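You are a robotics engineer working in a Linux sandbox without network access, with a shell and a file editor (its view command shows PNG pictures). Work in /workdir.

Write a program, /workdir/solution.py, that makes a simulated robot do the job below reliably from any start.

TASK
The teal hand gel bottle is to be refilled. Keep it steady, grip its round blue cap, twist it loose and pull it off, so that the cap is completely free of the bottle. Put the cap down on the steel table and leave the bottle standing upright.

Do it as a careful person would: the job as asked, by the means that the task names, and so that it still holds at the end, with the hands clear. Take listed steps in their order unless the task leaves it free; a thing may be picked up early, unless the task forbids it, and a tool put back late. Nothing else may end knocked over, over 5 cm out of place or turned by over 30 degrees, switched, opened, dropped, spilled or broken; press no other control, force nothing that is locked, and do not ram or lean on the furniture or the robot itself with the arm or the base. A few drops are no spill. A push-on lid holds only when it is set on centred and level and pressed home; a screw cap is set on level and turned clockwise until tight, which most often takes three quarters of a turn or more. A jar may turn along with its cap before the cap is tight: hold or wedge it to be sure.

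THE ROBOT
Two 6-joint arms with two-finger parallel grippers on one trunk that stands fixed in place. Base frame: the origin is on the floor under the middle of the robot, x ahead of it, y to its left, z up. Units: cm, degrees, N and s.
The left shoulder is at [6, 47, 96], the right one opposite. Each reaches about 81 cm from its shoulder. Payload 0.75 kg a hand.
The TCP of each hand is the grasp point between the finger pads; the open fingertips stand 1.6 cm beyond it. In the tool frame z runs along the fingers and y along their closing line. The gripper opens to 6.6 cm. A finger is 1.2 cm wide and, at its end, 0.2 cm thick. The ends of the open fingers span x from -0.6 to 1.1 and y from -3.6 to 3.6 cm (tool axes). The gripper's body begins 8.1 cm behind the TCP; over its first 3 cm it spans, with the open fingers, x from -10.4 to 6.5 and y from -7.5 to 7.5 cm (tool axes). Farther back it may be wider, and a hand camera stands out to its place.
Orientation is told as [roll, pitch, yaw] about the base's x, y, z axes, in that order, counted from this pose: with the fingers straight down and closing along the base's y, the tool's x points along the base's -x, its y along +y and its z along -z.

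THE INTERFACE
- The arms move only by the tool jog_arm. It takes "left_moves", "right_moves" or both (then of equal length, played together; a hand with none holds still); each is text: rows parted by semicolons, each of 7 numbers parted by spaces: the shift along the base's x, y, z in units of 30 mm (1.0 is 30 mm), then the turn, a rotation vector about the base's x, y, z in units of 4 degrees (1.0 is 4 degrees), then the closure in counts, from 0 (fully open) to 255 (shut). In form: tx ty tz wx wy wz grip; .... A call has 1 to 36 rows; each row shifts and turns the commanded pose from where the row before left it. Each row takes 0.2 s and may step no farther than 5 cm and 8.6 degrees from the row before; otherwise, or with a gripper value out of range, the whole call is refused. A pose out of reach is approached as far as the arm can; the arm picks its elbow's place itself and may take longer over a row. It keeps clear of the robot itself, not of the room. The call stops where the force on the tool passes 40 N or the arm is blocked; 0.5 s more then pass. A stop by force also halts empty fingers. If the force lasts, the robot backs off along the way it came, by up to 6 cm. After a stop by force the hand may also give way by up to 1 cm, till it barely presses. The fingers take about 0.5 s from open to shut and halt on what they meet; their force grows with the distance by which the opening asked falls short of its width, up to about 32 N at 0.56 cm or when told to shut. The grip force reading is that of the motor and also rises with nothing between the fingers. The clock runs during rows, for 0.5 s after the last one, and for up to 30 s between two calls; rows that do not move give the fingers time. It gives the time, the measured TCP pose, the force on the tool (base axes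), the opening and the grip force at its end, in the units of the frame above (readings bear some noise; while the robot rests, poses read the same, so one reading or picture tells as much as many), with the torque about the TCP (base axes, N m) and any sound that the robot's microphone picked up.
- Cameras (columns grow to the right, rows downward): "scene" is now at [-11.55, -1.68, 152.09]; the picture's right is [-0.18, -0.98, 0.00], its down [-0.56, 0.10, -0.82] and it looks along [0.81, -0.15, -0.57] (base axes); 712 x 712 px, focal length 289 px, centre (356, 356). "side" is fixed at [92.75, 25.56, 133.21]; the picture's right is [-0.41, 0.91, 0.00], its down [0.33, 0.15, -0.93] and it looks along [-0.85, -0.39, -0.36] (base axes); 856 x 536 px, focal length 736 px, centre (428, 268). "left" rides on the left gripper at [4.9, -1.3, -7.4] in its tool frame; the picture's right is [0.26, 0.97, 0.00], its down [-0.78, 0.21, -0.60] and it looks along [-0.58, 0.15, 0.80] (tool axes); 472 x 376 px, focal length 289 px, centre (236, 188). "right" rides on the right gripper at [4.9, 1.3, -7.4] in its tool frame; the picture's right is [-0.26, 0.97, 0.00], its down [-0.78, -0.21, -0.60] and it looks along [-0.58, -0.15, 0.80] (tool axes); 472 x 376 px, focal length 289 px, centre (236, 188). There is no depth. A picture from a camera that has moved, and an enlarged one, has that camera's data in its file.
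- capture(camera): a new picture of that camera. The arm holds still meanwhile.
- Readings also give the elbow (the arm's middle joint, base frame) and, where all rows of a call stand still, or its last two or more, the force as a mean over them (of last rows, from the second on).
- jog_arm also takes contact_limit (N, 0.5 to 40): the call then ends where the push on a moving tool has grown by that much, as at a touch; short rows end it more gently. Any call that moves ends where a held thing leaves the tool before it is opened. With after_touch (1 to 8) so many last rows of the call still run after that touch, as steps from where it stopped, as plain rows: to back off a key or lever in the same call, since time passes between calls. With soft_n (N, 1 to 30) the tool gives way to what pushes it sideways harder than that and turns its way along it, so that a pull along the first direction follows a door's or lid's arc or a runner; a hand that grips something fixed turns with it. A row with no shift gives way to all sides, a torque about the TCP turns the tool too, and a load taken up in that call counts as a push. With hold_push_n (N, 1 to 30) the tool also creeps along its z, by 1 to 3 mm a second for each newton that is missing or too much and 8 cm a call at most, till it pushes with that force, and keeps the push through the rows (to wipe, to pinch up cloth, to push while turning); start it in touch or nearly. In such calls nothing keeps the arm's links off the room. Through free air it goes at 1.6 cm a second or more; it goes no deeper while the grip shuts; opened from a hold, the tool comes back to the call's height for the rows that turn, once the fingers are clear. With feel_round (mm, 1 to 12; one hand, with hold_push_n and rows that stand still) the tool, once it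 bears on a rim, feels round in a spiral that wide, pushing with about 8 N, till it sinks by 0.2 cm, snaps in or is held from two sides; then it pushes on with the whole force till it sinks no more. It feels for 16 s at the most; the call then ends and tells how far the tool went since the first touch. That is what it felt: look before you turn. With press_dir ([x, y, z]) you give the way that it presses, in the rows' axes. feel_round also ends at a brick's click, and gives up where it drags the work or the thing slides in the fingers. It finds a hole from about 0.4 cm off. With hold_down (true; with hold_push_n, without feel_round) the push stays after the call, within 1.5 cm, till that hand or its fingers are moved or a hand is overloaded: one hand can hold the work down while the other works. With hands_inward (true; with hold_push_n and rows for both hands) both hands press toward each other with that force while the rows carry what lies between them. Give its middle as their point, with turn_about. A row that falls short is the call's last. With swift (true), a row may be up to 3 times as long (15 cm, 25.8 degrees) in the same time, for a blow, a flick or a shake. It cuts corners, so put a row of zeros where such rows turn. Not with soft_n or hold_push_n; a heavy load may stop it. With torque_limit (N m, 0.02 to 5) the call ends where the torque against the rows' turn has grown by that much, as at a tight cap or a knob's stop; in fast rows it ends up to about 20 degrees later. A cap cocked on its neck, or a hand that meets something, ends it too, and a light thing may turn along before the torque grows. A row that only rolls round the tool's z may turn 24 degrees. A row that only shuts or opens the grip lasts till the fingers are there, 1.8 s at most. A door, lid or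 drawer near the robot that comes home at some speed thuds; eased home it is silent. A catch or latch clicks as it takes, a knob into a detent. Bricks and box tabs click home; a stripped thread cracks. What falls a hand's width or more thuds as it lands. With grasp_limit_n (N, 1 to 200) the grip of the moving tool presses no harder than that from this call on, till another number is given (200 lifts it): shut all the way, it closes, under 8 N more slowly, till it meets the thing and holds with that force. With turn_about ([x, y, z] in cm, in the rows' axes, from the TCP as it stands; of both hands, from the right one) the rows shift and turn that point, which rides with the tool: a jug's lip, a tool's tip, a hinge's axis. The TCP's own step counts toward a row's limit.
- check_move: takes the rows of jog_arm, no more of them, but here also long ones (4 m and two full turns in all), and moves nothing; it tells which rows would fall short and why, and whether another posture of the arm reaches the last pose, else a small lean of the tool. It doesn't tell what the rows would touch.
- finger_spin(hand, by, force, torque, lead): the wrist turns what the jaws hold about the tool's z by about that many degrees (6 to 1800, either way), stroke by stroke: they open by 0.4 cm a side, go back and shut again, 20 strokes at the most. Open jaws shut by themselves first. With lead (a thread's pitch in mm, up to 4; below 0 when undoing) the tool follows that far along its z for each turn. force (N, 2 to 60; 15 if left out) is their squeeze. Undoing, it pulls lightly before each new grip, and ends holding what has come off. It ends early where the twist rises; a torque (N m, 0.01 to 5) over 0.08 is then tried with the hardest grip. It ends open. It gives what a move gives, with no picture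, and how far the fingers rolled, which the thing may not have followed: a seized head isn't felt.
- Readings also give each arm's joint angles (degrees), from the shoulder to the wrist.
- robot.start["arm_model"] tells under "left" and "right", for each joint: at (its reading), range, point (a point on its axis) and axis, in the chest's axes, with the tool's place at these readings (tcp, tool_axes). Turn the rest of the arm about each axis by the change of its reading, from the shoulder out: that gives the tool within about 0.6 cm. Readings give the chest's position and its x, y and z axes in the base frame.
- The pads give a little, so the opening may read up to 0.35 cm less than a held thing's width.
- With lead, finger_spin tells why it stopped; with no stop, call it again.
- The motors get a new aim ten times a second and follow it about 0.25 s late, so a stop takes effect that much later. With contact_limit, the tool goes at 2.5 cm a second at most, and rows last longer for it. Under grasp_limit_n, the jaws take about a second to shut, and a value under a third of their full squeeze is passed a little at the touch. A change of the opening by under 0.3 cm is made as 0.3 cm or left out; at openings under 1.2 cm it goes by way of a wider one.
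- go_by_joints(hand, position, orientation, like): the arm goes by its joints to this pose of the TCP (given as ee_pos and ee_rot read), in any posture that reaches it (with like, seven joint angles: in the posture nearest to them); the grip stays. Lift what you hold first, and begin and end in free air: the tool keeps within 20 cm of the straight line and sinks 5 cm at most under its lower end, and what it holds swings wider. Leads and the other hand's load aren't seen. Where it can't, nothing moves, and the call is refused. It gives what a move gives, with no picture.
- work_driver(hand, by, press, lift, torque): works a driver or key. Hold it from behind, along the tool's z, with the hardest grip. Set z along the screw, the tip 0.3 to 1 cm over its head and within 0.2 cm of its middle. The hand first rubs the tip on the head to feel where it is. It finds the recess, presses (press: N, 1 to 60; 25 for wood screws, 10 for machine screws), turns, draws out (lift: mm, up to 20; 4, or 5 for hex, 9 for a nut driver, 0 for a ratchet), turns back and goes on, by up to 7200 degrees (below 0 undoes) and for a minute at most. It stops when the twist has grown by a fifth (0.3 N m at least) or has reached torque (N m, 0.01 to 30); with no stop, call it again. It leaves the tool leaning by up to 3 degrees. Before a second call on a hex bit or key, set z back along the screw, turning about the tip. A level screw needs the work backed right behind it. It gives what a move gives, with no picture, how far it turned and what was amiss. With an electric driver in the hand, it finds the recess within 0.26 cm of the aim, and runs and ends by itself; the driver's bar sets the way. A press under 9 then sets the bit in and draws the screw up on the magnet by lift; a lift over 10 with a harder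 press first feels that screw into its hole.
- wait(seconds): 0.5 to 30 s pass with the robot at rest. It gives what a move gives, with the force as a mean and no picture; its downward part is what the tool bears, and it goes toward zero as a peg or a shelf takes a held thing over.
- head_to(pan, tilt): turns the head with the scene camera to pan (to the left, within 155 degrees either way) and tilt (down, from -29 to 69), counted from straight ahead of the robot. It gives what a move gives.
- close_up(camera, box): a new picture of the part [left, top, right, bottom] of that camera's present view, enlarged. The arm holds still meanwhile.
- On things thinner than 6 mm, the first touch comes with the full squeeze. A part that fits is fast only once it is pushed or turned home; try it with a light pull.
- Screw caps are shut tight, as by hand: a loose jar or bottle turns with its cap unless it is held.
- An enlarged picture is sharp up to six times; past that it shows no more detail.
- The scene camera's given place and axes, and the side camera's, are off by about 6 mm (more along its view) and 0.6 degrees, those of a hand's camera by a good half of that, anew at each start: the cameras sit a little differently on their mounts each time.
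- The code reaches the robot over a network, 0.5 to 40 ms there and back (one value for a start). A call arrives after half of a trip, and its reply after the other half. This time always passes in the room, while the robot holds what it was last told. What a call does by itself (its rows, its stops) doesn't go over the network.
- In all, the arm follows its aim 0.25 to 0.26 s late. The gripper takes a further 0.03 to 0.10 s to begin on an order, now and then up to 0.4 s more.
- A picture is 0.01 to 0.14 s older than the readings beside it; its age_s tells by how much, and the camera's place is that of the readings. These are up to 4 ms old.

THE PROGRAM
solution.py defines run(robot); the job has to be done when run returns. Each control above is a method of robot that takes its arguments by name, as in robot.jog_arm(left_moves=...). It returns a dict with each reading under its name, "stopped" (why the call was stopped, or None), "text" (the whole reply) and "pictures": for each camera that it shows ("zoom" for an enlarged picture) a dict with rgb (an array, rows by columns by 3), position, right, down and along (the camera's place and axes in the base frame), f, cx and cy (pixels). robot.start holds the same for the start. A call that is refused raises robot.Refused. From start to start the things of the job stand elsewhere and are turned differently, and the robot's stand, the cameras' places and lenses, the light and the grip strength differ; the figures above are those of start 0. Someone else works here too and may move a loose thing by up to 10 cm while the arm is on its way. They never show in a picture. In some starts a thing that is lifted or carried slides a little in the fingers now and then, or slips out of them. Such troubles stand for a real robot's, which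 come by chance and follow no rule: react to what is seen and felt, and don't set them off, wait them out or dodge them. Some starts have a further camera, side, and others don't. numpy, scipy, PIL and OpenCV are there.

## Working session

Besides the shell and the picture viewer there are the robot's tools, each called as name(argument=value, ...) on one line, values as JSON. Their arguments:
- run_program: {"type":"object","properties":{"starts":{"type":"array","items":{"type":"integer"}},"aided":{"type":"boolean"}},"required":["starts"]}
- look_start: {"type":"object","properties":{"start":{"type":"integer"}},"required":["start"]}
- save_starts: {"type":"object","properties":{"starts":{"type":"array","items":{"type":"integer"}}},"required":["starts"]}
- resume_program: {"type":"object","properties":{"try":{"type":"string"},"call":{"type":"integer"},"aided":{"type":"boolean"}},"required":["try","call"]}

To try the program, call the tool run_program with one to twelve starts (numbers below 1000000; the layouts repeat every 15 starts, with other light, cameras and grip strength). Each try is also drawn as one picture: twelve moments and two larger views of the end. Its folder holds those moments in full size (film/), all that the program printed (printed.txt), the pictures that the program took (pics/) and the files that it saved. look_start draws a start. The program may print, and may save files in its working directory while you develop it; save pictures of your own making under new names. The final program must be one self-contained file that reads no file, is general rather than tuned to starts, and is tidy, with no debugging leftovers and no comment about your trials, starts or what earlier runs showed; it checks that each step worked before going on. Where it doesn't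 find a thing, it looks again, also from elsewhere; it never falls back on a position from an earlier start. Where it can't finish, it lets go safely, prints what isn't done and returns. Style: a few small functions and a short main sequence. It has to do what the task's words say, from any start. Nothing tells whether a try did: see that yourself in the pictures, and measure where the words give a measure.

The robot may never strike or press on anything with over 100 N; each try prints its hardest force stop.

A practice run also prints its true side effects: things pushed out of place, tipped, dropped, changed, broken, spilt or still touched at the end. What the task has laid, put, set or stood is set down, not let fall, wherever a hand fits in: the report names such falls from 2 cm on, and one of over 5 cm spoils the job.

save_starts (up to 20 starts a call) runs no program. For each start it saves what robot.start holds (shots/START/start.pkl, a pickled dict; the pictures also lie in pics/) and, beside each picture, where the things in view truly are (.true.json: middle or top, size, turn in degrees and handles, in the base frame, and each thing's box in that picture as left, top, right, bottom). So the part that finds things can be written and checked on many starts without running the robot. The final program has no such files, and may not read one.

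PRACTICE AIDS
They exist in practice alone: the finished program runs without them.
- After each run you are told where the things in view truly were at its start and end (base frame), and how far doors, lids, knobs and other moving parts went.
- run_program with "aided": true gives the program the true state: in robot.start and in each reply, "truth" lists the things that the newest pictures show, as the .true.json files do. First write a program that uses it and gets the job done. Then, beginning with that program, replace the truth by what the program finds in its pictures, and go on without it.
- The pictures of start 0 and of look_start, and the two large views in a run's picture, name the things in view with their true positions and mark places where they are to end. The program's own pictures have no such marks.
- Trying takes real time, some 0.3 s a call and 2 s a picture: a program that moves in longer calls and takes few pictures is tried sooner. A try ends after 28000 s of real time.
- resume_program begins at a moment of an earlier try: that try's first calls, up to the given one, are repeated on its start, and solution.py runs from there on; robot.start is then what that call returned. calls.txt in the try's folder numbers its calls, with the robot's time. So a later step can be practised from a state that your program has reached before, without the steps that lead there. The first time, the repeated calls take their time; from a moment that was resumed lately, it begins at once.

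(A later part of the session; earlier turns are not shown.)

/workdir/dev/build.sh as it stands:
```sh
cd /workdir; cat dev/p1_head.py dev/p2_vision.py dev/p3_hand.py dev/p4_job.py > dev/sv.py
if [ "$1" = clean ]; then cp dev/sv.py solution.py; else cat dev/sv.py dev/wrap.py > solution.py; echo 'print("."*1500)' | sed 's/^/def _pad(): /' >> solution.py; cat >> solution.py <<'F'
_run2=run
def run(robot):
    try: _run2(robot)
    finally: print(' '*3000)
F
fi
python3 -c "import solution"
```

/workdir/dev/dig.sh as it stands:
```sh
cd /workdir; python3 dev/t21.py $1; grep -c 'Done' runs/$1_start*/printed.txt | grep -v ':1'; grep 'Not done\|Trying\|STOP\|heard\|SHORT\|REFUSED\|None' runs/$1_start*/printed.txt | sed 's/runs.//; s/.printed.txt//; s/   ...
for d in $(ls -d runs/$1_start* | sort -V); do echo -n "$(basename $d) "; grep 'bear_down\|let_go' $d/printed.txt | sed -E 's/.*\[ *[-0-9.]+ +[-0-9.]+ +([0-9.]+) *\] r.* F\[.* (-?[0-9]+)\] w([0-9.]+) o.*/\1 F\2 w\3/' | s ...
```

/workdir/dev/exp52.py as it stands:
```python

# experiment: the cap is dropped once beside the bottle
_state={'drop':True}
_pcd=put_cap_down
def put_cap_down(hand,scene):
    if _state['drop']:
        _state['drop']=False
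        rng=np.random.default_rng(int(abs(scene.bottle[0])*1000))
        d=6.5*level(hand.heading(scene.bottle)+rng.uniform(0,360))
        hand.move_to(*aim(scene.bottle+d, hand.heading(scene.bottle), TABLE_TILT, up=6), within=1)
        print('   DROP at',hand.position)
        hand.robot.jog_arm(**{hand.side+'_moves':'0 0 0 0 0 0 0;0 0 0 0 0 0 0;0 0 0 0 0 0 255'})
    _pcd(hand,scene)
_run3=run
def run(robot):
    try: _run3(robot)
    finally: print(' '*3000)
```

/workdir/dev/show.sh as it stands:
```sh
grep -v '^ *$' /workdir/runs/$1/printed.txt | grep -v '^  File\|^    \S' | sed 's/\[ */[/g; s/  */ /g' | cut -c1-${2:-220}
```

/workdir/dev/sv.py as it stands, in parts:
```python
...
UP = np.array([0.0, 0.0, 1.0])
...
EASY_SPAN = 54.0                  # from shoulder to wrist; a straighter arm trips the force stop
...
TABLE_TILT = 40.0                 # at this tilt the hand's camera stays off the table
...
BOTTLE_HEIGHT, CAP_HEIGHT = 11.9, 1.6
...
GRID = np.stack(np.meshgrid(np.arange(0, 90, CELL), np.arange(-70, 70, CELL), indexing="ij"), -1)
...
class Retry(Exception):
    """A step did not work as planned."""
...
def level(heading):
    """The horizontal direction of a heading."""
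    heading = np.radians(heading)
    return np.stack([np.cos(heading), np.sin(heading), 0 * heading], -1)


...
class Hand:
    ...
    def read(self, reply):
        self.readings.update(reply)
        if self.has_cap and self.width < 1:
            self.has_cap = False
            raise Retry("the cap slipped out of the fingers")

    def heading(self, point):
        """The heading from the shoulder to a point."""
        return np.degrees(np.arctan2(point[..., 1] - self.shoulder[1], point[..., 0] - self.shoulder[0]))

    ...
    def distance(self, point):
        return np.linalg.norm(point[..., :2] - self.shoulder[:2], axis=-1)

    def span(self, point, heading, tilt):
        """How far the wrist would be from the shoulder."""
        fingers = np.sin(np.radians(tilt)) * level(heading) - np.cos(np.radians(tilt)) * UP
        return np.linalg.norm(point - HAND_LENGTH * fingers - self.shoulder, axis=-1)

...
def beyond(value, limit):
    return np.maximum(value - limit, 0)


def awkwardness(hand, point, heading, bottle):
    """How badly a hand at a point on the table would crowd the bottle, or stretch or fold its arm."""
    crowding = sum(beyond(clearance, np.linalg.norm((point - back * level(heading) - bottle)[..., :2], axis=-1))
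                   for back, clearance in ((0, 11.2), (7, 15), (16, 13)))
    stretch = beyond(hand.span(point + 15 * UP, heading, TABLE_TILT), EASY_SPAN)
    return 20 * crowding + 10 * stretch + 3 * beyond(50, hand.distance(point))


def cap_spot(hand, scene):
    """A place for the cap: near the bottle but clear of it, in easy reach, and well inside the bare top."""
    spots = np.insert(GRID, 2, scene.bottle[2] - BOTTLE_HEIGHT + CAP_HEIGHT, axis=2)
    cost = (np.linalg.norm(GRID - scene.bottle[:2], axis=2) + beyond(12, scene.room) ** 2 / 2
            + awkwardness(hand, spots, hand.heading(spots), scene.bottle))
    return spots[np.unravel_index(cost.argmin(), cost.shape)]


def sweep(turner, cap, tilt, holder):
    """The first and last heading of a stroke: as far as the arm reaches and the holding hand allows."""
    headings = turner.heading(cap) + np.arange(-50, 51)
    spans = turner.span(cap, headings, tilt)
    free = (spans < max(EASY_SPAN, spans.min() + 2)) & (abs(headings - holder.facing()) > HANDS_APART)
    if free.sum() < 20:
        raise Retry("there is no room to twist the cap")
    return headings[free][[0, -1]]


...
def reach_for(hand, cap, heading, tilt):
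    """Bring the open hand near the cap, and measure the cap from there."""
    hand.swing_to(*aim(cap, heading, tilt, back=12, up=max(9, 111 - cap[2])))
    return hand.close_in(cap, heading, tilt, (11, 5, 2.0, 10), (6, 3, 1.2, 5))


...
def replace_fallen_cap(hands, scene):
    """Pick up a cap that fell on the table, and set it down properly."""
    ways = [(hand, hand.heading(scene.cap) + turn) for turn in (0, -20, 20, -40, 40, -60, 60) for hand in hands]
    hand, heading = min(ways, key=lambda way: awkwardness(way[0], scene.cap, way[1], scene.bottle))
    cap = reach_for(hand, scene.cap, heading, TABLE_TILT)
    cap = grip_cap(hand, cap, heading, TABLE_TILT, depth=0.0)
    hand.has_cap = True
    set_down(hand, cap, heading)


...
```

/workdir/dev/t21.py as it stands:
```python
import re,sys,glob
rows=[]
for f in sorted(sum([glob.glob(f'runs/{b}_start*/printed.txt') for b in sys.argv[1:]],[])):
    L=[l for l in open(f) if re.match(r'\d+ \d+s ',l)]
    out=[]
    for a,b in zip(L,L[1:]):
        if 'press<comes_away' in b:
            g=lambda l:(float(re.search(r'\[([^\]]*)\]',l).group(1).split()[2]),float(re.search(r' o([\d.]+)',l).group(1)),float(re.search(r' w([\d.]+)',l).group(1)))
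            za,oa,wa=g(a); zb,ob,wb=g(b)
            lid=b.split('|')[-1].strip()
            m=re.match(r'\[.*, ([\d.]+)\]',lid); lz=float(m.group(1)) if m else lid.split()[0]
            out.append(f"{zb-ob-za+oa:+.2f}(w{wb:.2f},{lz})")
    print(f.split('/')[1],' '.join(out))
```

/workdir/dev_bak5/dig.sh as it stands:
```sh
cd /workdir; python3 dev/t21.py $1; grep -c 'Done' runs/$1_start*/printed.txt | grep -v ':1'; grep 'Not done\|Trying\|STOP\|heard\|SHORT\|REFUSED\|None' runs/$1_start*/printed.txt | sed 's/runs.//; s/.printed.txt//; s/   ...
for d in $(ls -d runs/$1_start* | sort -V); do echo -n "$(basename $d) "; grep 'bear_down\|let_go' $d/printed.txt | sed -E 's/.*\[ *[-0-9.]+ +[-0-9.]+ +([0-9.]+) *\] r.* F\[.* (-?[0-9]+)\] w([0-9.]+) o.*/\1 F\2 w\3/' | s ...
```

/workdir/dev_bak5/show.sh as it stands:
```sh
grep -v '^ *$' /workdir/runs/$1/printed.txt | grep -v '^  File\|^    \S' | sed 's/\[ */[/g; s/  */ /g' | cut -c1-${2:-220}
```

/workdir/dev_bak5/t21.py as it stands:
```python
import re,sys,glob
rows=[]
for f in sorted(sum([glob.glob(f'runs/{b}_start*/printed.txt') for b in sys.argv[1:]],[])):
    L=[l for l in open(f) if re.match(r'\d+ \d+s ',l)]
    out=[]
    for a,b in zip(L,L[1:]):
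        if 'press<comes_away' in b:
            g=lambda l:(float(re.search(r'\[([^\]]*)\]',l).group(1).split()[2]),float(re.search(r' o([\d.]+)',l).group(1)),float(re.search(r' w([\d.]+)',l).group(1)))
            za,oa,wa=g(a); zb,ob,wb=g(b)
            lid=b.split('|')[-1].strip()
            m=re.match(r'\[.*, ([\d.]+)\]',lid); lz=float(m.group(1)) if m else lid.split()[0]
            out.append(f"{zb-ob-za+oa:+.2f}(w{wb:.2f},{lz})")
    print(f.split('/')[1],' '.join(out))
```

```bash
cd /workdir && bash dev/dig.sh 033 230; grep 'DROP\|Done' runs/033*/printed.txt; for s in 10 11 ; do echo == $s; bash dev/show.sh 033_start$s 190 | sed -n '/DROP/,$p' | head -70; done
```

```text
033_start10 +0.02(w2.78,101.2) +0.01(w2.81,101.3) +0.03(w2.78,101.4) +0.03(w2.78,101.4) +4.87(w2.78,106.5)
033_start11 +0.08(w2.75,101.3) +0.04(w2.83,101.4) +0.03(w2.78,101.4) +2.08(w2.81,103.5)
033_start12 -0.02(w2.70,101.2) +0.02(w2.76,101.3) +0.07(w2.79,101.3) +0.02(w2.79,101.4) +0.03(w2.79,101.5) +4.06(w2.82,105.5)
033_start13 +0.03(w2.69,101.2) +0.03(w2.81,101.3) +0.05(w2.77,101.4) +0.03(w2.77,101.4) +3.64(w2.81,105.1)
033_start14 +0.02(w2.78,101.2) +0.00(w2.79,101.3) +0.05(w2.79,101.4) +0.02(w2.78,101.4) +0.02(w2.79,101.5) +4.11(w2.78,105.8)
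033_start4 +0.05(w2.84,101.3) +0.05(w2.84,101.4) +3.16(w2.84,104.6)
033_start8 +0.03(w2.74,101.3) +0.04(w2.78,101.3) -0.01(w2.76,101.4) +0.03(w2.78,101.5) +3.32(w2.78,104.7)
033_start9 -0.04(w2.78,101.3) -0.01(w2.78,101.4) +3.97(w2.81,105.6)
runs/033_start11/printed.txt:0
runs/033_start13/printed.txt:0
033_start10:89 126s put_cap_down<work R [ 52.04 -12.77 109.78] r[36 40 -2] q[68 -3 54 2] F[-6 -6 -2] w0.00 o115.60 w6.61 F6 [47.9, -17.8, 95.8] 124 0 | [53.1, -15.2, 90.8] -8 0 heard: thud
033_start10:Trying again: the cap slipped out of the fingers.
033_start10:115 157s withdraw<clear_hands R [ 53.82 -20.98 113.47] r[95 40 1] q[ 16 41 107 -62] F[-13 -3 -5] w6.58 o115.66 w6.61 F0 [45.1, -13.8, 95.8] 152 0 | [53.2, -15.3, 90.8] -8 0 SHORT row 5 (row 5: the arm is stretched; sho
033_start11:71 111s move_to<put_cap_down L [ 55.32 2.69 109.73] r[-44 41 -2] q[13 4 77 -2] F[-7 5 -1] w2.81 o115.39 w6.56 F-5 [49.9, 2.4, 95.8] -75 0 | [55.3, 3.2, 108.4] -167 15 SHORT row 7 (row 7: the arm is stretched; short by 
033_start11:73 114s put_cap_down<work L [ 56.03 2.37 107.4 ] r[-44 40 -2] q[17 4 74 -3] F[ 9 -8 4] w0.00 o115.44 w6.56 F-3 [49.9, 2.4, 95.8] -75 0 | [58.6, 28.4, 91.5] 121 90 heard: thud
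033_start11:Trying again: the cap slipped out of the fingers.
033_start11:Trying again: the cap is seen neither on the bottle nor on the table.
033_start11:Trying again: the cap is seen neither on the bottle nor on the table.
033_start11:Trying again: the cap is seen neither on the bottle nor on the table.
033_start11:Trying again: the cap is seen neither on the bottle nor on the table.
033_start11:Trying again: the cap is seen neither on the bottle nor on the table.
033_start11:Trying again: the cap is seen neither on the bottle nor on the table.
033_start11:Trying again: the cap is seen neither on the bottle nor on the table.
033_start11:Not done: the cap is not seen put down beside the upright bottle, as the cap is seen neither on the bottle nor on the table.
033_start12:97 135s put_cap_down<work R [ 49.1 -17.69 108.14] r[35 39 -2] q[86 -2 49 1] F[ 8 5 -2] w0.00 o115.63 w6.60 F3 [54.3, -13.0, 95.8] -59 0 | [50.6, -15.7, 91.5] 130 90 heard: thud
033_start12:Trying again: the cap slipped out of the fingers.
033_start13:80 118s put_cap_down<work R [ 54.62 -17.36 108.29] r[35 40 -1] q[72 2 52 -5] F[1 0 2] w0.00 o115.67 w6.59 F6 [48.0, -17.0, 95.8] -130 0 | [76.2, -4.6, 90.8] 128 180 heard: thud, thud
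033_start13:Trying again: the cap slipped out of the fingers.
033_start13:90 go_by_joints REFUSED it found no way there; nothing moved
033_start13:91 134s move_to<swing_to R [ 60.78 -15.74 111.14] r[27 35 1] q[15 -1 84 3] F[-7 -5 -3] w6.55 o115.65 w6.59 F1 [48.0, -17.0, 95.8] -130 0 | [76.2, -4.6, 90.8] 128 180 SHORT row 24 (row 24: the arm is stretched; short by
033_start13:92 134s move_to<swing_to R [ 60.94 -15.58 111.13] r[27 35 1] q[14 -1 85 3] F[-8 -5 -1] w6.55 o115.65 w6.59 F1 [48.0, -17.0, 95.8] -130 0 | [76.2, -4.6, 90.8] 128 180 SHORT row 1 (row 1: the arm is stretched; short by 1
033_start13:93 135s move_to<swing_to R [ 60.94 -15.49 111.03] r[27 35 1] q[14 -1 85 3] F[-7 -5 0] w6.55 o115.65 w6.59 F1 [48.0, -17.0, 95.8] -130 0 | [76.2, -4.6, 90.8] 128 180 SHORT row 1 (row 1: the arm is stretched; short by 1.
033_start13:94 136s move_to<swing_to R [ 61. -15.39 111. ] r[27 35 1] q[13 -1 85 3] F[-5 -4 -1] w6.55 o115.65 w6.59 F2 [48.0, -17.0, 95.8] -130 0 | [76.2, -4.6, 90.8] 128 180 SHORT row 1 (row 1: the arm is stretched; short by 1.7 
033_start13:95 136s move_to<swing_to R [ 61.07 -15.3 110.96] r[28 36 1] q[12 0 85 3] F[-4 -2 1] w6.55 o115.62 w6.59 F1 [48.0, -17.0, 95.8] -130 0 | [76.2, -4.6, 90.8] 128 180 SHORT row 1 (row 1: the arm is stretched; short by 1.5 
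033_start13:96 137s move_to<swing_to R [ 61.12 -15.26 110.95] r[28 36 1] q[12 0 85 3] F[-3 -3 2] w6.55 o115.62 w6.59 F2 [48.0, -17.0, 95.8] -130 0 | [76.2, -4.6, 90.8] 128 180 SHORT row 1 (row 1: the arm is stretched; short by 1.4
033_start13:97 138s move_to<swing_to R [ 61.12 -15.22 110.8 ] r[28 36 1] q[12 0 85 2] F[-4 -3 1] w6.55 o115.63 w6.59 F2 [48.0, -17.0, 95.8] -130 0 | [76.2, -4.6, 90.8] 128 180 SHORT row 1 (row 1: the arm is stretched; short by 1.4
033_start13:98 138s move_to<swing_to R [ 61.15 -15.12 110.73] r[28 36 1] q[12 -1 85 2] F[-3 -2 2] w6.55 o115.63 w6.59 F2 [48.0, -17.0, 95.8] -130 0 | [76.2, -4.6, 90.8] 128 180 SHORT row 1 (row 1: the arm is stretched; short by 1.
033_start13:99 139s move_to<swing_to R [ 61.15 -15.11 110.74] r[28 36 1] q[12 -1 85 2] F[-3 -3 2] w6.55 o115.63 w6.59 F2 [48.0, -17.0, 95.8] -130 0 | [76.2, -4.6, 90.8] 128 180 SHORT row 1 (row 1: the arm is stretched; short by 1.
033_start13:100 140s move_to<swing_to R [ 61.16 -14.98 110.77] r[28 36 1] q[12 0 84 2] F[-4 -2 2] w6.55 o115.63 w6.59 F1 [48.0, -17.0, 95.8] -130 0 | [76.2, -4.6, 90.8] 128 180 SHORT row 1 (row 1: the arm is stretched; short by 1.
033_start13:Trying again: the right hand did not get where it should.
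033_start13:105 go_by_joints REFUSED it found no way there; nothing moved
033_start13:106 149s move_to<swing_to R [ 61.06 -15.56 110.95] r[27 35 1] q[16 -1 84 3] F[-10 -6 -4] w6.55 o115.66 w6.59 F2 [48.0, -17.0, 95.8] -130 0 | [76.2, -4.6, 90.8] 128 180 SHORT row 25 (row 25: the arm is stretched; short 
033_start13:107 150s move_to<swing_to R [ 61.11 -15.49 110.87] r[27 35 1] q[14 0 84 3] F[-8 -4 -2] w6.55 o115.69 w6.59 F0 [48.0, -17.0, 95.8] -130 0 | [76.2, -4.6, 90.8] 128 180 SHORT row 1 (row 1: the arm is stretched; short by 1
033_start13:108 150s move_to<swing_to R [ 61.14 -15.41 110.94] r[28 36 1] q[13 0 84 3] F[-6 -3 0] w6.55 o115.69 w6.59 F1 [48.0, -17.0, 95.8] -130 0 | [76.2, -4.6, 90.8] 128 180 SHORT row 1 (row 1: the arm is stretched; short by 1.
033_start13:109 151s move_to<swing_to R [ 61.23 -15.34 110.83] r[28 36 1] q[13 0 84 3] F[-5 -4 0] w6.55 o115.69 w6.59 F1 [48.0, -17.0, 95.8] -130 0 | [76.2, -4.6, 90.8] 128 180 SHORT row 1 (row 1: the arm is stretched; short by 1.
033_start13:110 152s move_to<swing_to R [ 61.29 -15.28 110.84] r[28 36 1] q[12 0 84 2] F[-4 -2 2] w6.55 o115.69 w6.59 F0 [48.0, -17.0, 95.8] -130 0 | [76.2, -4.6, 90.8] 128 180 SHORT row 1 (row 1: the arm is stretched; short by 2.
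033_start13:111 152s move_to<swing_to R [ 61.3 -15.26 110.71] r[28 36 1] q[12 0 84 2] F[-4 -2 2] w6.55 o115.70 w6.59 F2 [48.0, -17.0, 95.8] -130 0 | [76.2, -4.6, 90.8] 128 180 SHORT row 1 (row 1: the arm is stretched; short by 1.8
033_start13:112 153s move_to<swing_to R [ 61.3 -15.22 110.69] r[28 36 1] q[12 0 84 2] F[-3 -3 2] w6.55 o115.70 w6.59 F1 [48.0, -17.0, 95.8] -130 0 | [76.2, -4.6, 90.8] 128 180 SHORT row 1 (row 1: the arm is stretched; short by 2.0
033_start13:113 154s move_to<swing_to R [ 61.33 -15.07 110.64] r[28 36 1] q[12 0 84 2] F[-4 -2 3] w6.55 o115.70 w6.59 F0 [48.0, -17.0, 95.8] -130 0 | [76.2, -4.6, 90.8] 128 180 SHORT row 1 (row 1: the arm is stretched; short by 1.
033_start13:114 154s move_to<swing_to R [ 61.41 -15. 110.54] r[28 36 1] q[12 0 84 2] F[-4 -2 2] w6.55 o115.70 w6.59 F0 [48.0, -17.0, 95.8] -130 0 | [76.2, -4.6, 90.8] 128 180 SHORT row 1 (row 1: the arm is stretched; short by 1.7 
033_start13:115 155s move_to<swing_to R [ 61.46 -14.97 110.52] r[28 36 1] q[12 0 84 2] F[-4 -3 3] w6.55 o115.70 w6.59 F1 [48.0, -17.0, 95.8] -130 0 | [76.2, -4.6, 90.8] 128 180 SHORT row 1 (row 1: the arm is stretched; short by 1.
033_start13:Trying again: the right hand did not get where it should.
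033_start13:120 go_by_joints REFUSED it found no way there; nothing moved
033_start13:121 164s move_to<swing_to R [ 60.71 -15.89 111.29] r[27 35 1] q[14 -1 86 3] F[-8 -6 -3] w6.55 o115.72 w6.59 F1 [48.0, -17.0, 95.8] -130 0 | [76.2, -4.6, 90.8] 128 180 SHORT row 24 (row 24: the arm is stretched; short b
033_start13:122 165s move_to<swing_to R [ 60.91 -15.71 111.1 ] r[27 35 1] q[13 0 86 3] F[-4 -2 0] w6.55 o115.72 w6.59 F1 [48.0, -17.0, 95.8] -130 0 | [76.2, -4.6, 90.8] 128 180 SHORT row 1 (row 1: the arm is stretched; short by 1.
033_start13:123 166s move_to<swing_to R [ 61.01 -15.57 111.05] r[27 35 1] q[12 0 85 3] F[-4 -3 1] w6.55 o115.73 w6.59 F1 [48.0, -17.0, 95.8] -130 0 | [76.2, -4.6, 90.8] 128 180 SHORT row 1 (row 1: the arm is stretched; short by 1.
033_start13:124 166s move_to<swing_to R [ 61.05 -15.36 110.89] r[28 35 1] q[12 0 85 3] F[-4 -2 3] w6.55 o115.73 w6.59 F0 [48.0, -17.0, 95.8] -130 0 | [76.2, -4.6, 90.8] 128 180 SHORT row 1 (row 1: the arm is stretched; short by 1.
033_start13:125 167s move_to<swing_to R [ 61.05 -15.35 110.9 ] r[28 35 1] q[12 0 85 3] F[-4 -3 3] w6.55 o115.73 w6.59 F-0 [48.0, -17.0, 95.8] -130 0 | [76.2, -4.6, 90.8] 128 180 SHORT row 1 (row 1: the arm is stretched; short by 1
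033_start13:126 168s move_to<swing_to R [ 61.15 -15.27 110.83] r[28 36 1] q[12 0 85 3] F[-3 -3 2] w6.55 o115.73 w6.59 F0 [48.0, -17.0, 95.8] -130 0 | [76.2, -4.6, 90.8] 128 180 SHORT row 1 (row 1: the arm is stretched; short by 1.
033_start13:127 168s move_to<swing_to R [ 61.3 -15.06 110.74] r[28 36 1] q[12 0 84 2] F[-4 -3 2] w6.55 o115.73 w6.59 F1 [48.0, -17.0, 95.8] -130 0 | [76.2, -4.6, 90.8] 128 180 SHORT row 1 (row 1: the arm is stretched; short by 1.2
033_start13:128 169s move_to<swing_to R [ 61.31 -15.05 110.75] r[28 36 1] q[12 0 84 2] F[-3 -3 3] w6.55 o115.73 w6.59 F2 [48.0, -17.0, 95.8] -130 0 | [76.2, -4.6, 90.8] 128 180 SHORT row 1 (row 1: the arm is stretched; short by 1.
033_start13:129 170s move_to<swing_to R [ 61.38 -14.88 110.64] r[28 36 1] q[12 0 84 2] F[-4 -2 4] w6.55 o115.73 w6.59 F1 [48.0, -17.0, 95.8] -130 0 | [76.2, -4.6, 90.8] 128 180 SHORT row 1 (row 1: the arm is stretched; short by 1.
033_start13:130 171s move_to<swing_to R [ 61.45 -14.83 110.66] r[28 37 1] q[12 0 84 2] F[-2 -1 3] w6.55 o115.74 w6.59 F1 [48.0, -17.0, 95.8] -130 0 | [76.2, -4.6, 90.8] 128 180 SHORT row 1 (row 1: the arm is stretched; short by 1.
033_start13:Trying again: the right hand did not get where it should.
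033_start13:135 go_by_joints REFUSED it found no way there; nothing moved
033_start13:136 179s move_to<swing_to R [ 60.62 -15.86 111.25] r[27 34 1] q[14 0 86 3] F[-2 -2 2] w6.55 o115.72 w6.59 F0 [48.0, -17.0, 95.8] -130 0 | [76.2, -4.6, 90.8] 128 180 SHORT row 24 (row 24: the arm is stretched; short by 
033_start13:137 180s move_to<swing_to R [ 60.86 -15.67 110.43] r[27 34 1] q[13 0 86 3] F[2 1 0] w6.55 o115.72 w6.59 F-0 [48.0, -17.0, 95.8] -130 0 | [76.2, -4.6, 90.8] 128 180 SHORT row 1 (row 1: the arm is stretched; short by 1.5
033_start13:138 181s move_to<swing_to R [ 61.05 -15.55 110.23] r[27 34 1] q[14 0 85 3] F[-4 -4 -3] w6.55 o115.72 w6.59 F1 [48.0, -17.0, 95.8] -130 0 | [76.2, -4.6, 90.8] 128 180 SHORT row 1 (row 1: the arm is stretched; short by 1
033_start13:139 182s move_to<swing_to R [ 60.99 -15.53 111.15] r[28 35 1] q[12 0 85 3] F[-3 -3 1] w6.55 o115.72 w6.59 F1 [48.0, -17.0, 95.8] -130 0 | [76.2, -4.6, 90.8] 128 180 SHORT row 1 (row 1: the arm is stretched; short by 1.
033_start13:140 183s move_to<swing_to R [ 60.99 -15.44 111.07] r[28 35 1] q[12 0 85 3] F[-4 -4 1] w6.55 o115.73 w6.59 F2 [48.0, -17.0, 95.8] -130 0 | [76.2, -4.6, 90.8] 128 180 SHORT row 1 (row 1: the arm is stretched; short by 1.
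033_start13:141 183s move_to<swing_to R [ 61.01 -15.39 111.06] r[28 36 1] q[12 -1 85 3] F[-2 -2 1] w6.55 o115.73 w6.59 F-0 [48.0, -17.0, 95.8] -130 0 | [76.2, -4.6, 90.8] 128 180 SHORT row 1 (row 1: the arm is stretched; short by 
033_start13:142 184s move_to<swing_to R [ 61.15 -15.2 111.19] r[28 36 1] q[12 0 85 2] F[-2 -2 4] w6.55 o115.73 w6.59 F1 [48.0, -17.0, 95.8] -130 0 | [76.2, -4.6, 90.8] 128 180 SHORT row 1 (row 1: the arm is stretched; short by 1.3
033_start13:143 185s move_to<swing_to R [ 61.2 -15.16 110.99] r[28 36 1] q[12 0 84 2] F[-3 -2 2] w6.55 o115.73 w6.59 F1 [48.0, -17.0, 95.8] -130 0 | [76.2, -4.6, 90.8] 128 180 SHORT row 1 (row 1: the arm is stretched; short by 1.8
033_start13:144 185s move_to<swing_to R [ 61.26 -15.13 110.78] r[28 36 1] q[12 0 84 2] F[-4 -2 2] w6.55 o115.73 w6.59 F1 [48.0, -17.0, 95.8] -130 0 | [76.2, -4.6, 90.8] 128 180 SHORT row 1 (row 1: the arm is stretched; short by 2.
033_start13:145 186s move_to<swing_to R [ 61.28 -15. 110.79] r[28 36 1] q[12 0 84 2] F[-4 -2 3] w6.55 o115.73 w6.59 F1 [48.0, -17.0, 95.8] -130 0 | [76.2, -4.6, 90.8] 128 180 SHORT row 1 (row 1: the arm is stretched; short by 1.8 
033_start13:Trying again: the right hand did not get where it should.
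033_start13:150 go_by_joints REFUSED it found no way there; nothing moved
033_start13:151 195s move_to<swing_to R [ 60.97 -15.74 111.15] r[27 35 1] q[18 0 82 3] F[-14 -10 -7] w6.55 o115.74 w6.59 F0 [48.0, -17.0, 95.8] -130 0 | [76.2, -4.6, 90.8] 128 180 SHORT row 25 (row 25: the arm is stretched; short 
033_start13:152 196s move_to<swing_to R [ 61.08 -15.59 111.08] r[27 36 1] q[14 0 84 3] F[-9 -5 -3] w6.55 o115.74 w6.59 F1 [48.0, -17.0, 95.8] -130 0 | [76.2, -4.6, 90.8] 128 180 SHORT row 1 (row 1: the arm is stretched; short by 1
033_start13:153 196s move_to<swing_to R [ 61.15 -15.49 111.02] r[27 36 1] q[13 0 84 3] F[-7 -4 -1] w6.55 o115.74 w6.59 F1 [48.0, -17.0, 95.8] -130 0 | [76.2, -4.6, 90.8] 128 180 SHORT row 1 (row 1: the arm is stretched; short by 1
033_start13:154 197s move_to<swing_to R [ 61.2 -15.32 110.97] r[28 36 1] q[12 0 84 3] F[-4 -2 1] w6.55 o115.74 w6.59 F0 [48.0, -17.0, 95.8] -130 0 | [76.2, -4.6, 90.8] 128 180 SHORT row 1 (row 1: the arm is stretched; short by 1.4
033_start13:155 198s move_to<swing_to R [ 61.2 -15.2 110.91] r[28 36 1] q[12 0 84 3] F[-4 -2 2] w6.55 o115.75 w6.59 F0 [48.0, -17.0, 95.8] -130 0 | [76.2, -4.6, 90.8] 128 180 SHORT row 1 (row 1: the arm is stretched; short by 1.8 
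033_start13:156 199s move_to<swing_to R [ 61.33 -15.12 110.82] r[28 36 1] q[12 0 84 2] F[-4 -2 2] w6.55 o115.75 w6.59 F0 [48.0, -17.0, 95.8] -130 0 | [76.2, -4.6, 90.8] 128 180 SHORT row 1 (row 1: the arm is stretched; short by 1.
033_start13:157 199s move_to<swing_to R [ 61.36 -15.07 110.72] r[28 36 1] q[12 0 84 2] F[-4 -3 3] w6.55 o115.75 w6.59 F1 [48.0, -17.0, 95.8] -130 0 | [76.2, -4.6, 90.8] 128 180 SHORT row 1 (row 1: the arm is stretched; short by 1.
033_start13:158 200s move_to<swing_to R [ 61.37 -15.02 110.7 ] r[28 36 1] q[12 0 84 2] F[-4 -3 3] w6.55 o115.75 w6.59 F0 [48.0, -17.0, 95.8] -130 0 | [76.2, -4.6, 90.8] 128 180 SHORT row 1 (row 1: the arm is stretched; short by 1.
033_start13:159 201s move_to<swing_to R [ 61.48 -14.97 110.69] r[28 36 1] q[12 0 84 2] F[-4 -2 2] w6.55 o115.75 w6.59 F1 [48.0, -17.0, 95.8] -130 0 | [76.2, -4.6, 90.8] 128 180 SHORT row 1 (row 1: the arm is stretched; short by 1.
< truncated lines 87-101 >
...way there; nothing moved
033_start13:181 226s move_to<swing_to R [ 60.83 -15.94 111.03] r[27 35 1] q[15 0 85 3] F[4 1 4] w6.55 o115.77 w6.59 F1 [48.0, -17.0, 95.8] -130 0 | [76.2, -4.6, 90.8] 128 180 SHORT row 24 (row 24: the arm is stretched; short by 0.
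033_start13:182 227s move_to<swing_to R [ 60.94 -15.8 111.3 ] r[27 35 1] q[13 0 85 3] F[-6 -4 -1] w6.55 o115.77 w6.59 F0 [48.0, -17.0, 95.8] -130 0 | [76.2, -4.6, 90.8] 128 180 SHORT row 1 (row 1: the arm is stretched; short by 1.
033_start13:183 228s move_to<swing_to R [ 60.98 -15.71 111.19] r[27 35 1] q[12 0 86 3] F[-1 -1 2] w6.55 o115.77 w6.59 F0 [48.0, -17.0, 95.8] -130 0 | [76.2, -4.6, 90.8] 128 180 SHORT row 1 (row 1: the arm is stretched; short by 1.
033_start13:184 228s move_to<swing_to R [ 60.95 -15.62 111.2 ] r[27 35 1] q[12 0 86 3] F[-2 -1 3] w6.55 o115.77 w6.59 F0 [48.0, -17.0, 95.8] -130 0 | [76.2, -4.6, 90.8] 128 180 SHORT row 1 (row 1: the arm is stretched; short by 1.
033_start13:185 229s move_to<swing_to R [ 60.97 -15.61 111.16] r[27 35 1] q[12 0 85 3] F[-3 -2 2] w6.55 o115.77 w6.59 F-0 [48.0, -17.0, 95.8] -130 0 | [76.2, -4.6, 90.8] 128 180 SHORT row 1 (row 1: the arm is stretched; short by 1
033_start13:186 230s move_to<swing_to R [ 61.01 -15.5 110.98] r[28 35 1] q[12 0 85 3] F[-3 -3 2] w6.55 o115.77 w6.59 F0 [48.0, -17.0, 95.8] -130 0 | [76.2, -4.6, 90.8] 128 180 SHORT row 1 (row 1: the arm is stretched; short by 1.5
033_start13:187 230s move_to<swing_to R [ 61.17 -15.43 110.92] r[28 36 1] q[12 0 85 3] F[-3 -3 2] w6.55 o115.77 w6.59 F-0 [48.0, -17.0, 95.8] -130 0 | [76.2, -4.6, 90.8] 128 180 SHORT row 1 (row 1: the arm is stretched; short by 1
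033_start13:188 231s move_to<swing_to R [ 61.19 -15.38 110.92] r[28 36 1] q[12 0 85 2] F[-3 -3 3] w6.55 o115.77 w6.59 F-1 [48.0, -17.0, 95.8] -130 0 | [76.2, -4.6, 90.8] 128 180 SHORT row 1 (row 1: the arm is stretched; short by 1
033_start13:189 232s move_to<swing_to R [ 61.17 -15.37 110.93] r[28 36 1] q[12 0 85 2] F[-4 -3 4] w6.55 o115.77 w6.59 F1 [48.0, -17.0, 95.8] -130 0 | [76.2, -4.6, 90.8] 128 180 SHORT row 1 (row 1: the arm is stretched; short by 1.
033_start13:190 232s move_to<swing_to R [ 61.29 -15.29 110.83] r[28 36 1] q[12 0 85 2] F[-3 -2 3] w6.55 o115.77 w6.59 F1 [48.0, -17.0, 95.8] -130 0 | [76.2, -4.6, 90.8] 128 180 SHORT row 1 (row 1: the arm is stretched; short by 1.
033_start13:Trying again: the right hand did not get where it should.
033_start13:Not done: the cap is not seen put down beside the upright bottle, as the right hand did not get where it should.
033_start14:94 134s put_cap_down<work L [ 46.52 -0.66 109.37] r[-44 41 -2] q[51 -4 59 9] F[ 4 -7 3] w0.00 o115.42 w6.57 F-5 [52.0, 1.5, 95.8] 162 0 | [39.1, 4.9, 90.8] 109 0 heard: thud
033_start14:Trying again: the cap slipped out of the fingers.
033_start14: fit cap None [0.45, 0.45, 0.41]
033_start14: fit cap None [0.43, 0.42, 0.39]
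033_start14:Trying again: the cap is not where it was seen.
033_start4:61 98s put_cap_down<work L [ 29.91 9.45 108.62] r[-59 39 -2] q[102 5 46 -4] F[ 4 -7 0] w0.00 o115.86 w6.59 F-8 [32.2, 3.4, 95.8] 58 0 | [23.3, 2.8, 90.8] -59 0 heard: thud, thud
033_start4:Trying again: the cap slipped out of the fingers.
033_start8:80 125s put_cap_down<work L [ 46.71 6.27 108.94] r[-45 40 -2] q[69 2 53 -1] F[ 6 -7 1] w0.00 o115.38 w6.55 F-5 [51.0, 1.3, 95.8] 111 0 | [42.5, 10.9, 90.8] 43 180 heard: thud
033_start8:Trying again: the cap slipped out of the fingers.
033_start9:61 98s put_cap_down<work L [ 50.74 0.03 108.62] r[-46 40 -2] q[37 2 65 0] F[ 4 -2 5] w0.00 o115.69 w6.61 F5 heard: thud
033_start9:Trying again: the cap slipped out of the fingers.
033_start4 98.81 F6 w5.33|98.93 F25 w5.33|98.94 F14 w5.26|107.62 F-4 w6.59|
033_start8 99.49 F5 w5.59|99.49 F22 w5.52|99.5 F16 w5.45|108.41 F-4 w6.58|
033_start9 98.63 F4 w5.63|98.57 F21 w5.57|98.58 F15 w5.54|107.52 F-9 w6.61|
033_start10 99.73 F3 w4.99|99.84 F22 w4.78|99.81 F16 w4.81|108.62 F-7 w6.58|
033_start11 98.95 F4 w5.62|98.92 F21 w5.42|98.98 F14 w5.39|107.77 F-7 w6.60|
033_start12 98.38 F4 w5.58|98.53 F21 w5.34|98.56 F15 w5.25|108.52 F-5 w6.60|
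033_start13 98.47 F4 w5.46|98.52 F20 w5.38|98.53 F16 w5.30|106.21 F-4 w6.55|
033_start14 97.79 F4 w5.62|97.84 F22 w5.51|97.83 F15 w5.51|107.71 F-4 w6.59|
runs/033_start10/printed.txt:   DROP at [ 51.98 -12.85 109.66]
runs/033_start10/printed.txt:Done: the cap lies on the table and the open bottle stands upright.
runs/033_start11/printed.txt:   DROP at [ 55.75   2.53 108.47]
runs/033_start12/printed.txt:   DROP at [ 49.2  -17.71 108.11]
runs/033_start12/printed.txt:Done: the cap lies on the table and the open bottle stands upright.
runs/033_start13/printed.txt:   DROP at [ 54.63 -17.39 108.31]
runs/033_start14/printed.txt:   DROP at [ 46.51  -0.58 109.37]
runs/033_start14/printed.txt:Done: the cap lies on the table and the open bottle stands upright.
runs/033_start4/printed.txt:   DROP at [ 29.9    9.4  108.57]
runs/033_start4/printed.txt:Done: the cap lies on the table and the open bottle stands upright.
runs/033_start8/printed.txt:   DROP at [ 46.76   6.27 108.93]
runs/033_start8/printed.txt:Done: the cap lies on the table and the open bottle stands upright.
runs/033_start9/printed.txt:   DROP at [ 50.6    0.17 108.54]
runs/033_start9/printed.txt:Done: the cap lies on the table and the open bottle stands upright.
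== 10
 DROP at [51.98 -12.85 109.66]
89 126s put_cap_down<work R [52.04 -12.77 109.78] r[36 40 -2] q[68 -3 54 2] F[-6 -6 -2] w0.00 o115.60 w6.61 F6 [47.9, -17.8, 95.8] 124 0 | [53.1, -15.2, 90.8] -8 0 heard: thud
 SPOT [53. -29.5 92.41] d 50.0 room 25.4
90 128s move_to<put_cap_down R [53.53 -28.94 107.47] r[21 39 0] q[90 -1 46 1] F[18 7 6] w0.00 o115.59 w6.61 F5 [47.9, -17.8, 95.8] 124 0 | [53.1, -15.2, 90.8] -8 0
Trying again: the cap slipped out of the fingers.
91 129s let_go<withdraw R [53.43 -29.06 108.4 ] r[20 39 0] q[88 -1 48 0] F[-2 0 -9] w0.00 o115.59 w6.61 F4 [47.9, -17.8, 95.8] 124 0 | [53.1, -15.2, 90.8] -8 0
92 130s grip<let_go R [53.47 -29.04 108.62] r[20 39 0] q[88 0 49 0] F[-2 0 -7] w6.58 o115.59 w6.61 F4 [47.9, -17.8, 95.8] 124 0 | [53.1, -15.2, 90.8] -8 0
93 132s swing_to<withdraw R [27.88 -46.91 115.67] r[0 1 0] q[94 0 110 0] F[12 1 10] w6.58 o115.58 w6.61 F4 [47.9, -17.8, 95.8] 124 0
 fit body [48.89 -17.68 101.88] 0.89
 fit body [47.64 -17.5 102.57] 0.74
97 135s swing_to<reach_for R [54.29 -26.3 110.45] r[94 39 1] q[42 40 100 -75] F[-27 -6 -11] w6.58 o115.59 w6.61 F3 [47.9, -17.8, 95.8] 124 0 | [53.1, -15.2, 90.8] -8 0
98 137s move_to<close_in R [54.36 -24.83 96.68] r[95 39 2] q[68 40 79 -91] F[18 3 2] w6.58 o115.59 w6.61 F3 [47.9, -17.8, 95.8] 124 0 | [53.1, -15.2, 90.8] -8 0
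 fit cap [53.04 -14.97 90.24] [0.87, 0.84, 0.86]
100 138s move_to<close_in R [53.47 -20.79 95.2 ] r[95 40 1] q[71 41 73 -90] F[10 1 4] w6.58 o115.60 w6.61 F3 [47.8, -17.6, 95.8] 124 0 | [53.1, -15.2, 90.8] -8 0
101 139s move_to<close_in R [53.46 -20.71 94.59] r[95 40 0] q[72 41 72 -91] F[5 0 7] w6.58 o115.61 w6.61 F2 [47.8, -17.6, 95.8] 125 0 | [53.1, -15.2, 90.8] -8 0
 fit cap [52.94 -14.98 90.59] [0.81, 0.81, 0.81]
103 140s move_to<close_in R [52.7 -15.01 92.28] r[95 39 1] q[69 41 67 -87] F[-18 -10 -1] w6.58 o115.61 w6.61 F3 [45.3, -14.1, 95.8] 149 0 | [53.1, -15.2, 90.8] -8 0
 fit cap [52.79 -14.82 90.94] [0.71, 0.71, 0.7]
105 141s move_to<grip_cap R [52.8 -14.65 91.6 ] r[95 39 1] q[69 42 66 -87] F[-9 -5 3] w6.58 o115.62 w6.61 F2 [45.2, -14.0, 95.8] 151 0 | [53.1, -15.2, 90.8] -8 0
106 142s move_to<grip_cap R [52.85 -14.5 91.41] r[95 40 1] q[69 42 66 -87] F[-5 -4 3] w6.58 o115.62 w6.61 F2 [45.2, -13.9, 95.8] 151 0 | [53.1, -15.2, 90.8] -8 0
107 143s grip<grip_cap R [52.84 -14.44 91.4 ] r[95 40 1] q[69 42 66 -87] F[-12 -6 2] w2.78 o115.62 w6.61 F2 [45.2, -13.9, 95.8] 151 0 | [53.2, -15.2, 90.8] -9 0
108 144s move_to<set_down R [52.55 -14.54 92.02] r[95 39 2] q[67 41 68 -85] F[-10 -4 -6] w2.78 o115.63 w6.61 F3 [45.2, -13.9, 95.8] 151 0 | [52.9, -15.3, 91.4] -8 2
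109 145s move_to<set_down R [52.77 -14.46 93.37] r[95 39 3] q[65 40 71 -83] F[-8 -2 -7] w2.78 o115.63 w6.61 F1 [45.2, -13.9, 95.8] 151 0 | [53.1, -15.3, 92.8] -8 2
110 150s press<set_down R [52.76 -14.58 91.38] r[95 40 1] q[69 43 66 -88] F[14 6 9] w2.78 o115.63 w6.61 F2 [45.2, -13.9, 95.8] 151 0 | [53.2, -15.3, 90.8] -8 0
111 151s grip<set_down R [52.54 -14.63 91.32] r[95 40 1] q[70 42 66 -89] F[5 1 8] w6.50 o115.63 w6.61 F1 [45.1, -13.8, 95.8] 151 0 | [53.2, -15.3, 90.8] -8 0
112 153s move_to<withdraw R [52.55 -14.75 92.45] r[95 39 2] q[67 41 69 -85] F[-9 -3 -7] w6.58 o115.64 w6.61 F2 [45.1, -13.8, 95.8] 152 0 | [53.2, -15.3, 90.8] -8 0
113 154s move_to<withdraw R [52.57 -14.74 93.51] r[95 39 3] q[66 40 71 -83] F[-2 -1 -8] w6.58 o115.65 w6.61 F1 [45.1, -13.8, 95.8] 152 0 | [53.2, -15.3, 90.8] -8 0
114 156s move_to<withdraw R [53.85 -20.72 102.67] r[95 39 3] q[55 39 86 -79] F[-2 0 -9] w6.58 o115.65 w6.61 F1 [45.1, -13.8, 95.8] 152 0 | [53.2, -15.3, 90.8] -8 0
115 157s withdraw<clear_hands R [53.82 -20.98 113.47] r[95 40 1] q[16 41 107 -62] F[-13 -3 -5] w6.58 o115.66 w6.61 F0 [45.1, -13.8, 95.8] 152 0 | [53.2, -15.3, 90.8] -8 0 SHORT row 5 (row 5:
116 160s swing_to<withdraw R [27.85 -46.85 115.97] r[0 1 0] q[94 0 110 0] F[10 1 11] w6.58 o115.67 w6.61 F1 [45.1, -13.8, 95.8] 152 0
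 fit body [46.14 -13.71 101.79] 0.88
 fit body [45.18 -13.68 102.33] 0.76
 fit body [45.59 -13.62 102. ] 0.94
 fit body [44.75 -13.48 102.47] 0.8
 fit body [46.61 -13.89 101.46] 0.83
 fit body [45.12 -13.8 102.47] 0.75
 fit body [45.57 -13.61 102.3 ] 0.9
 fit body [45.14 -13.64 102.41] 0.71
129 167s swing_to<views L [24.89 30.26 123.82] r[-41 12 0] q[73 0 113 0] F[-7 6 -16] w6.61 o115.63 w6.58 F6 [45.1, -13.8, 95.8] 152 0
 fit body [125.34 -61.17 104.66] 0.44
 fit body [111.36 -125.38 31.27] 0.52
131 169s swing_to<views R [24.91 -30.22 123.8 ] r[41 12 0] q[73 0 113 0] F[-7 -7 -16] w6.58 o123.84 w6.61 F-13 [45.1, -13.8, 95.8] 152 0
 fit body [45.76 -14.91 103.65] 0.72
 fit body [46.07 -14.62 103.14] 0.66
Done: the cap lies on the table and the open bottle stands upright.
== 11
 DROP at [55.75 2.53 108.47]
73 114s put_cap_down<work L [56.03 2.37 107.4 ] r[-44 40 -2] q[17 4 74 -3] F[9 -8 4] w0.00 o115.44 w6.56 F-3 [49.9, 2.4, 95.8] -75 0 | [58.6, 28.4, 91.5] 121 90 heard: thud
 SPOT [41.5 10.5 91.56] d 51.0 room 19.2
74 116s move_to<put_cap_down L [42.24 10.08 106.66] r[-44 40 -2] q[90 1 44 1] F[12 -10 5] w0.00 o115.49 w6.56 F-2 [49.9, 2.4, 95.8] -75 0 | [46.1, 49.2, 91.5] -59 90
Trying again: the cap slipped out of the fingers.
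75 117s let_go<withdraw L [41.95 10.33 107.58] r[-44 39 -2] q[89 1 46 1] F[0 1 -8] w0.00 o115.51 w6.56 F-2 [49.9, 2.4, 95.8] -75 0 | [44.1, 52.5, 91.5] 121 90
76 118s grip<let_go L [41.95 10.3 107.77] r[-44 39 -2] q[88 1 47 1] F[1 1 -7] w6.60 o115.52 w6.56 F-1 [49.9, 2.4, 95.8] -75 0 | [44.0, 52.7, 91.5] 121 90
77 120s move_to<withdraw L [42.01 10.24 110.83] r[-44 40 -2] q[83 1 52 1] F[-2 3 -8] w6.60 o115.54 w6.56 F-1 [49.9, 2.4, 95.8] -75 0
78 122s move_to<withdraw L [37.81 14.72 119.84] r[-44 40 -2] q[77 1 68 1] F[1 0 -8] w6.60 o115.57 w6.56 F0 [49.9, 2.4, 95.8] -75 0
79 122s withdraw<clear_hands L [37.78 14.72 119.88] r[-44 40 -2] q[76 1 68 1] F[0 0 -7] w6.60 o115.57 w6.56 F1 [49.9, 2.4, 95.8] -75 0
80 124s swing_to<withdraw L [27.86 46.94 115.75] r[0 1 0] q[94 0 110 0] F[10 -1 8] w6.60 o115.59 w6.56 F-0 [49.9, 2.4, 95.8] -75 0 | [44.0, 52.7, 91.5] 121 90
 fit body [51.62 2. 100.28] 0.9
 fit body [50.36 1.86 101.06] 0.79
 fit body [51.11 2.17 100.77] 0.91
 fit body [50.08 2.16 101.42] 0.64
 fit body [74.14 24.63 118.44] 0.16
 fit body [51.58 1.76 100.44] 0.91
 fit body [50.04 1.57 101.46] 0.71
 fit body [51.19 2.12 101.01] 0.94
 fit body [50.12 2.03 101.65] 0.79
93 132s swing_to<views L [24.84 30.14 123.76] r[-42 12 0] q[73 0 113 0] F[-5 6 -15] w6.60 o115.62 w6.56 F1 [49.9, 2.4, 95.8] -75 0 | [44.0, 52.7, 91.5] 121 90
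 fit body [53.3 3.97 102. ] 0.83
 fit body [52.64 4.74 102.54] 0.72
96 133s swing_to<views R [24.87 -30.11 123.8 ] r[42 11 0] q[73 0 113 0] F[-6 -6 -15] w6.56 o123.80 w6.60 F-13 [49.9, 2.4, 95.8] -75 0 | [44.0, 52.7, 91.5] 121 90
 fit body [46.34 3.24 101.72] 0.71
 fit body [46.2 2.88 102.1 ] 0.52
Trying again: the cap is seen neither on the bottle nor on the table.
99 135s swing_to<withdraw L [27.67 46.91 115.74] r[0 1 0] q[94 0 110 0] F[10 -1 10] w6.60 o123.85 w6.56 F-14 [49.9, 2.4, 95.8] -75 0 | [44.0, 52.7, 91.5] 121 90
100 136s swing_to<withdraw R [27.7 -46.84 115.76] r[0 1 0] q[94 0 110 0] F[11 1 10] w6.56 o115.70 w6.60 F9 [49.9, 2.4, 95.8] -75 0 | [44.0, 52.7, 91.5] 121 90
 fit body [51.87 1.98 100.09] 0.91
 fit body [50.28 1.85 101.13] 0.76
 fit body [51.46 2.16 100.45] 0.86
 fit body [50.05 2.15 101.44] 0.63
 fit body [78.86 26.19 116.8 ] 0.22
 fit body [51.65 1.78 100.34] 0.9
 fit body [49.92 1.56 101.54] 0.73
 fit body [51.4 2.16 100.73] 0.94
 fit body [50.08 2.03 101.68] 0.77
113 144s swing_to<views L [24.9 30.16 123.79] r[-42 11 0] q[73 0 113 0] F[-6 7 -15] w6.60 o115.65 w6.56 F5 [49.9, 2.4, 95.8] -75 0 | [44.0, 52.7, 91.5] 121 90
 fit body [53.22 3.96 102. ] 0.83
 fit body [52.81 4.53 102.39] 0.69
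116 146s swing_to<views R [24.9 -30.19 123.78] r[42 11 0] q[73 0 113 0] F[-6 -7 -16] w6.56 o123.86 w6.60 F-15 [49.9, 2.4, 95.8] -75 0 | [44.0, 52.7, 91.5] 121 90
 fit body [46.14 3.01 102.03] 0.69
 fit body [46.12 2.91 102.13] 0.56
Trying again: the cap is seen neither on the bottle nor on the table.
119 148s swing_to<withdraw L [27.69 46.87 115.75] r[0 1 0] q[94 0 110 0] F[10 -2 11] w6.60 o123.86 w6.56 F-13 [49.9, 2.4, 95.8] -75 0 | [44.0, 52.7, 91.5] 121 90
120 149s swing_to<withdraw R [27.66 -46.94 115.81] r[1 1 0] q[94 0 110 0] F[9 2 11] w6.56 o115.73 w6.60 F4 [49.9, 2.4, 95.8] -75 0 | [44.0, 52.7, 91.5] 121 90
 fit body [51.71 2. 100.25] 0.89
 fit body [50.3 1.86 101.12] 0.76
 fit body [51.16 2.19 100.72] 0.96
 fit body [50.04 2.16 101.45] 0.67
 fit body [51.85 1.8 100.18] 0.88
 fit body [50.21 1.57 101.33] 0.61
 fit body [51.19 2.14 101. ] 0.94
 fit body [50.11 2.03 101.66] 0.79
133 157s swing_to<views L [24.91 30.15 123.85] r[-42 11 0] q[73 0 113 0] F[-6 7 -15] w6.60 o115.72 w6.56 F3 [49.9, 2.4, 95.8] -75 0 | [44.0, 52.7, 91.5] 121 90
 fit body [53.23 3.98 102.04] 0.82
 fit body [52.95 4.47 102.36] 0.69
136 159s swing_to<views R [24.89 -30.22 123.76] r[42 11 0] q[73 0 113 0] F[-6 -6 -15] w6.56 o123.91 w6.60 F-13 [49.9, 2.4, 95.8] -75 0 | [44.0, 52.7, 91.5] 121 90
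 fit body [46.34 3.11 101.84] 0.66
 fit body [46.11 2.74 102.16] 0.58
Trying again: the cap is seen neither on the bottle nor on the table.
139 161s swing_to<withdraw L [27.74 46.93 115.76] r[0 1 0] q[94 0 110 0] F[10 -2 10] w6.60 o123.82 w6.56 F-15 [49.9, 2.4, 95.8] -75 0 | [44.0, 52.7, 91.5] 121 90
140 162s swing_to<withdraw R [27.7 -46.88 115.75] r[0 1 0] q[94 0 110 0] F[10 2 11] w6.56 o115.70 w6.60 F9 [49.9, 2.4, 95.8] -75 0 | [44.0, 52.7, 91.5] 121 90
 fit body [51.67 1.98 100.27] 0.89
 fit body [50.29 1.86 101.12] 0.74
 fit body [51.47 2.14 100.45] 0.88
 fit body [49.95 2.16 101.53] 0.66
 fit body [67.35 21.59 119.93] 0.23
 fit body [51.57 1.75 100.42] 0.92
```

```bash
cd /workdir && python3 - <<'E'
p='dev/p4_job.py'
s=open(p).read()
old=s[s.index('def awkwardness('):s.index('def sweep(')]
new='''def awkwardness(hand, point, heading, bottle):
    """How badly a hand at a point on the table would crowd the bottle or strain its arm; over 1 is too much."""
    clearance = np.min([np.linalg.norm((point - back * level(heading) - bottle)[..., :2], axis=-1) - width
                        for back, width in ((7, 11), (16, 9))], axis=0)
    stretch = beyond(hand.span(point + 15 * UP, heading, TABLE_TILT), EASY_SPAN)
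    return beyond(4, clearance) / 4 + stretch / 8 + beyond(50, hand.distance(point)) / 27


def cap_spot(hand, scene):
    """A place for the cap: near the bottle but clear of it, in easy reach, and well inside the bare top."""
    spots = np.insert(GRID, 2, scene.bottle[2] - BOTTLE_HEIGHT + CAP_HEIGHT, axis=2)
    apart = np.linalg.norm(GRID - scene.bottle[:2], axis=2)
    cost = (apart + 20 * beyond(11.2, apart) + beyond(12, scene.room) ** 2 / 2
            + 80 * awkwardness(hand, spots, hand.heading(spots), scene.bottle))
    return spots[np.unravel_index(cost.argmin(), cost.shape)]


'''
s=s.replace(old,new)
old='''    cap = reach_for(hand, scene.cap, heading, TABLE_TILT)
'''
new='''    if awkwardness(hand, scene.cap, heading, scene.bottle) > 1:
        raise Retry("the cap fell where no hand can take it safely")
'''+old
s=s.replace(old,new)
open(p,'w').write(s)
E
bash dev/build.sh
cat dev/sv.py dev/wrap.py dev/exp52.py > solution.py; python3 -c "import solution"; sed -i "s/grep 'Not done/grep -v SHORT runs\/\$1_start*\/printed.txt | grep 'Not done/; s/None' runs\/\$1_start\*\/printed.txt/None'/" dev/dig.sh; cat dev/dig.sh
```

```text
cd /workdir; python3 dev/t21.py $1; grep -c 'Done' runs/$1_start*/printed.txt | grep -v ':1'; grep -v SHORT runs/$1_start*/printed.txt | grep 'Not done\|Trying\|STOP\|heard\|SHORT\|REFUSED\|None' | sed 's/runs.//; s/.printed.txt//; s/  */ /g' | cut -c1-${2:-300}
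for d in $(ls -d runs/$1_start* | sort -V); do echo -n "$(basename $d) "; grep 'bear_down\|let_go' $d/printed.txt | sed -E 's/.*\[ *[-0-9.]+ +[-0-9.]+ +([0-9.]+) *\] r.* F\[.* (-?[0-9]+)\] w([0-9.]+) o.*/\1 F\2 w\3/' | sed -n '1p;3p;4p;$p' | tr '\n' '|'; echo; done
```

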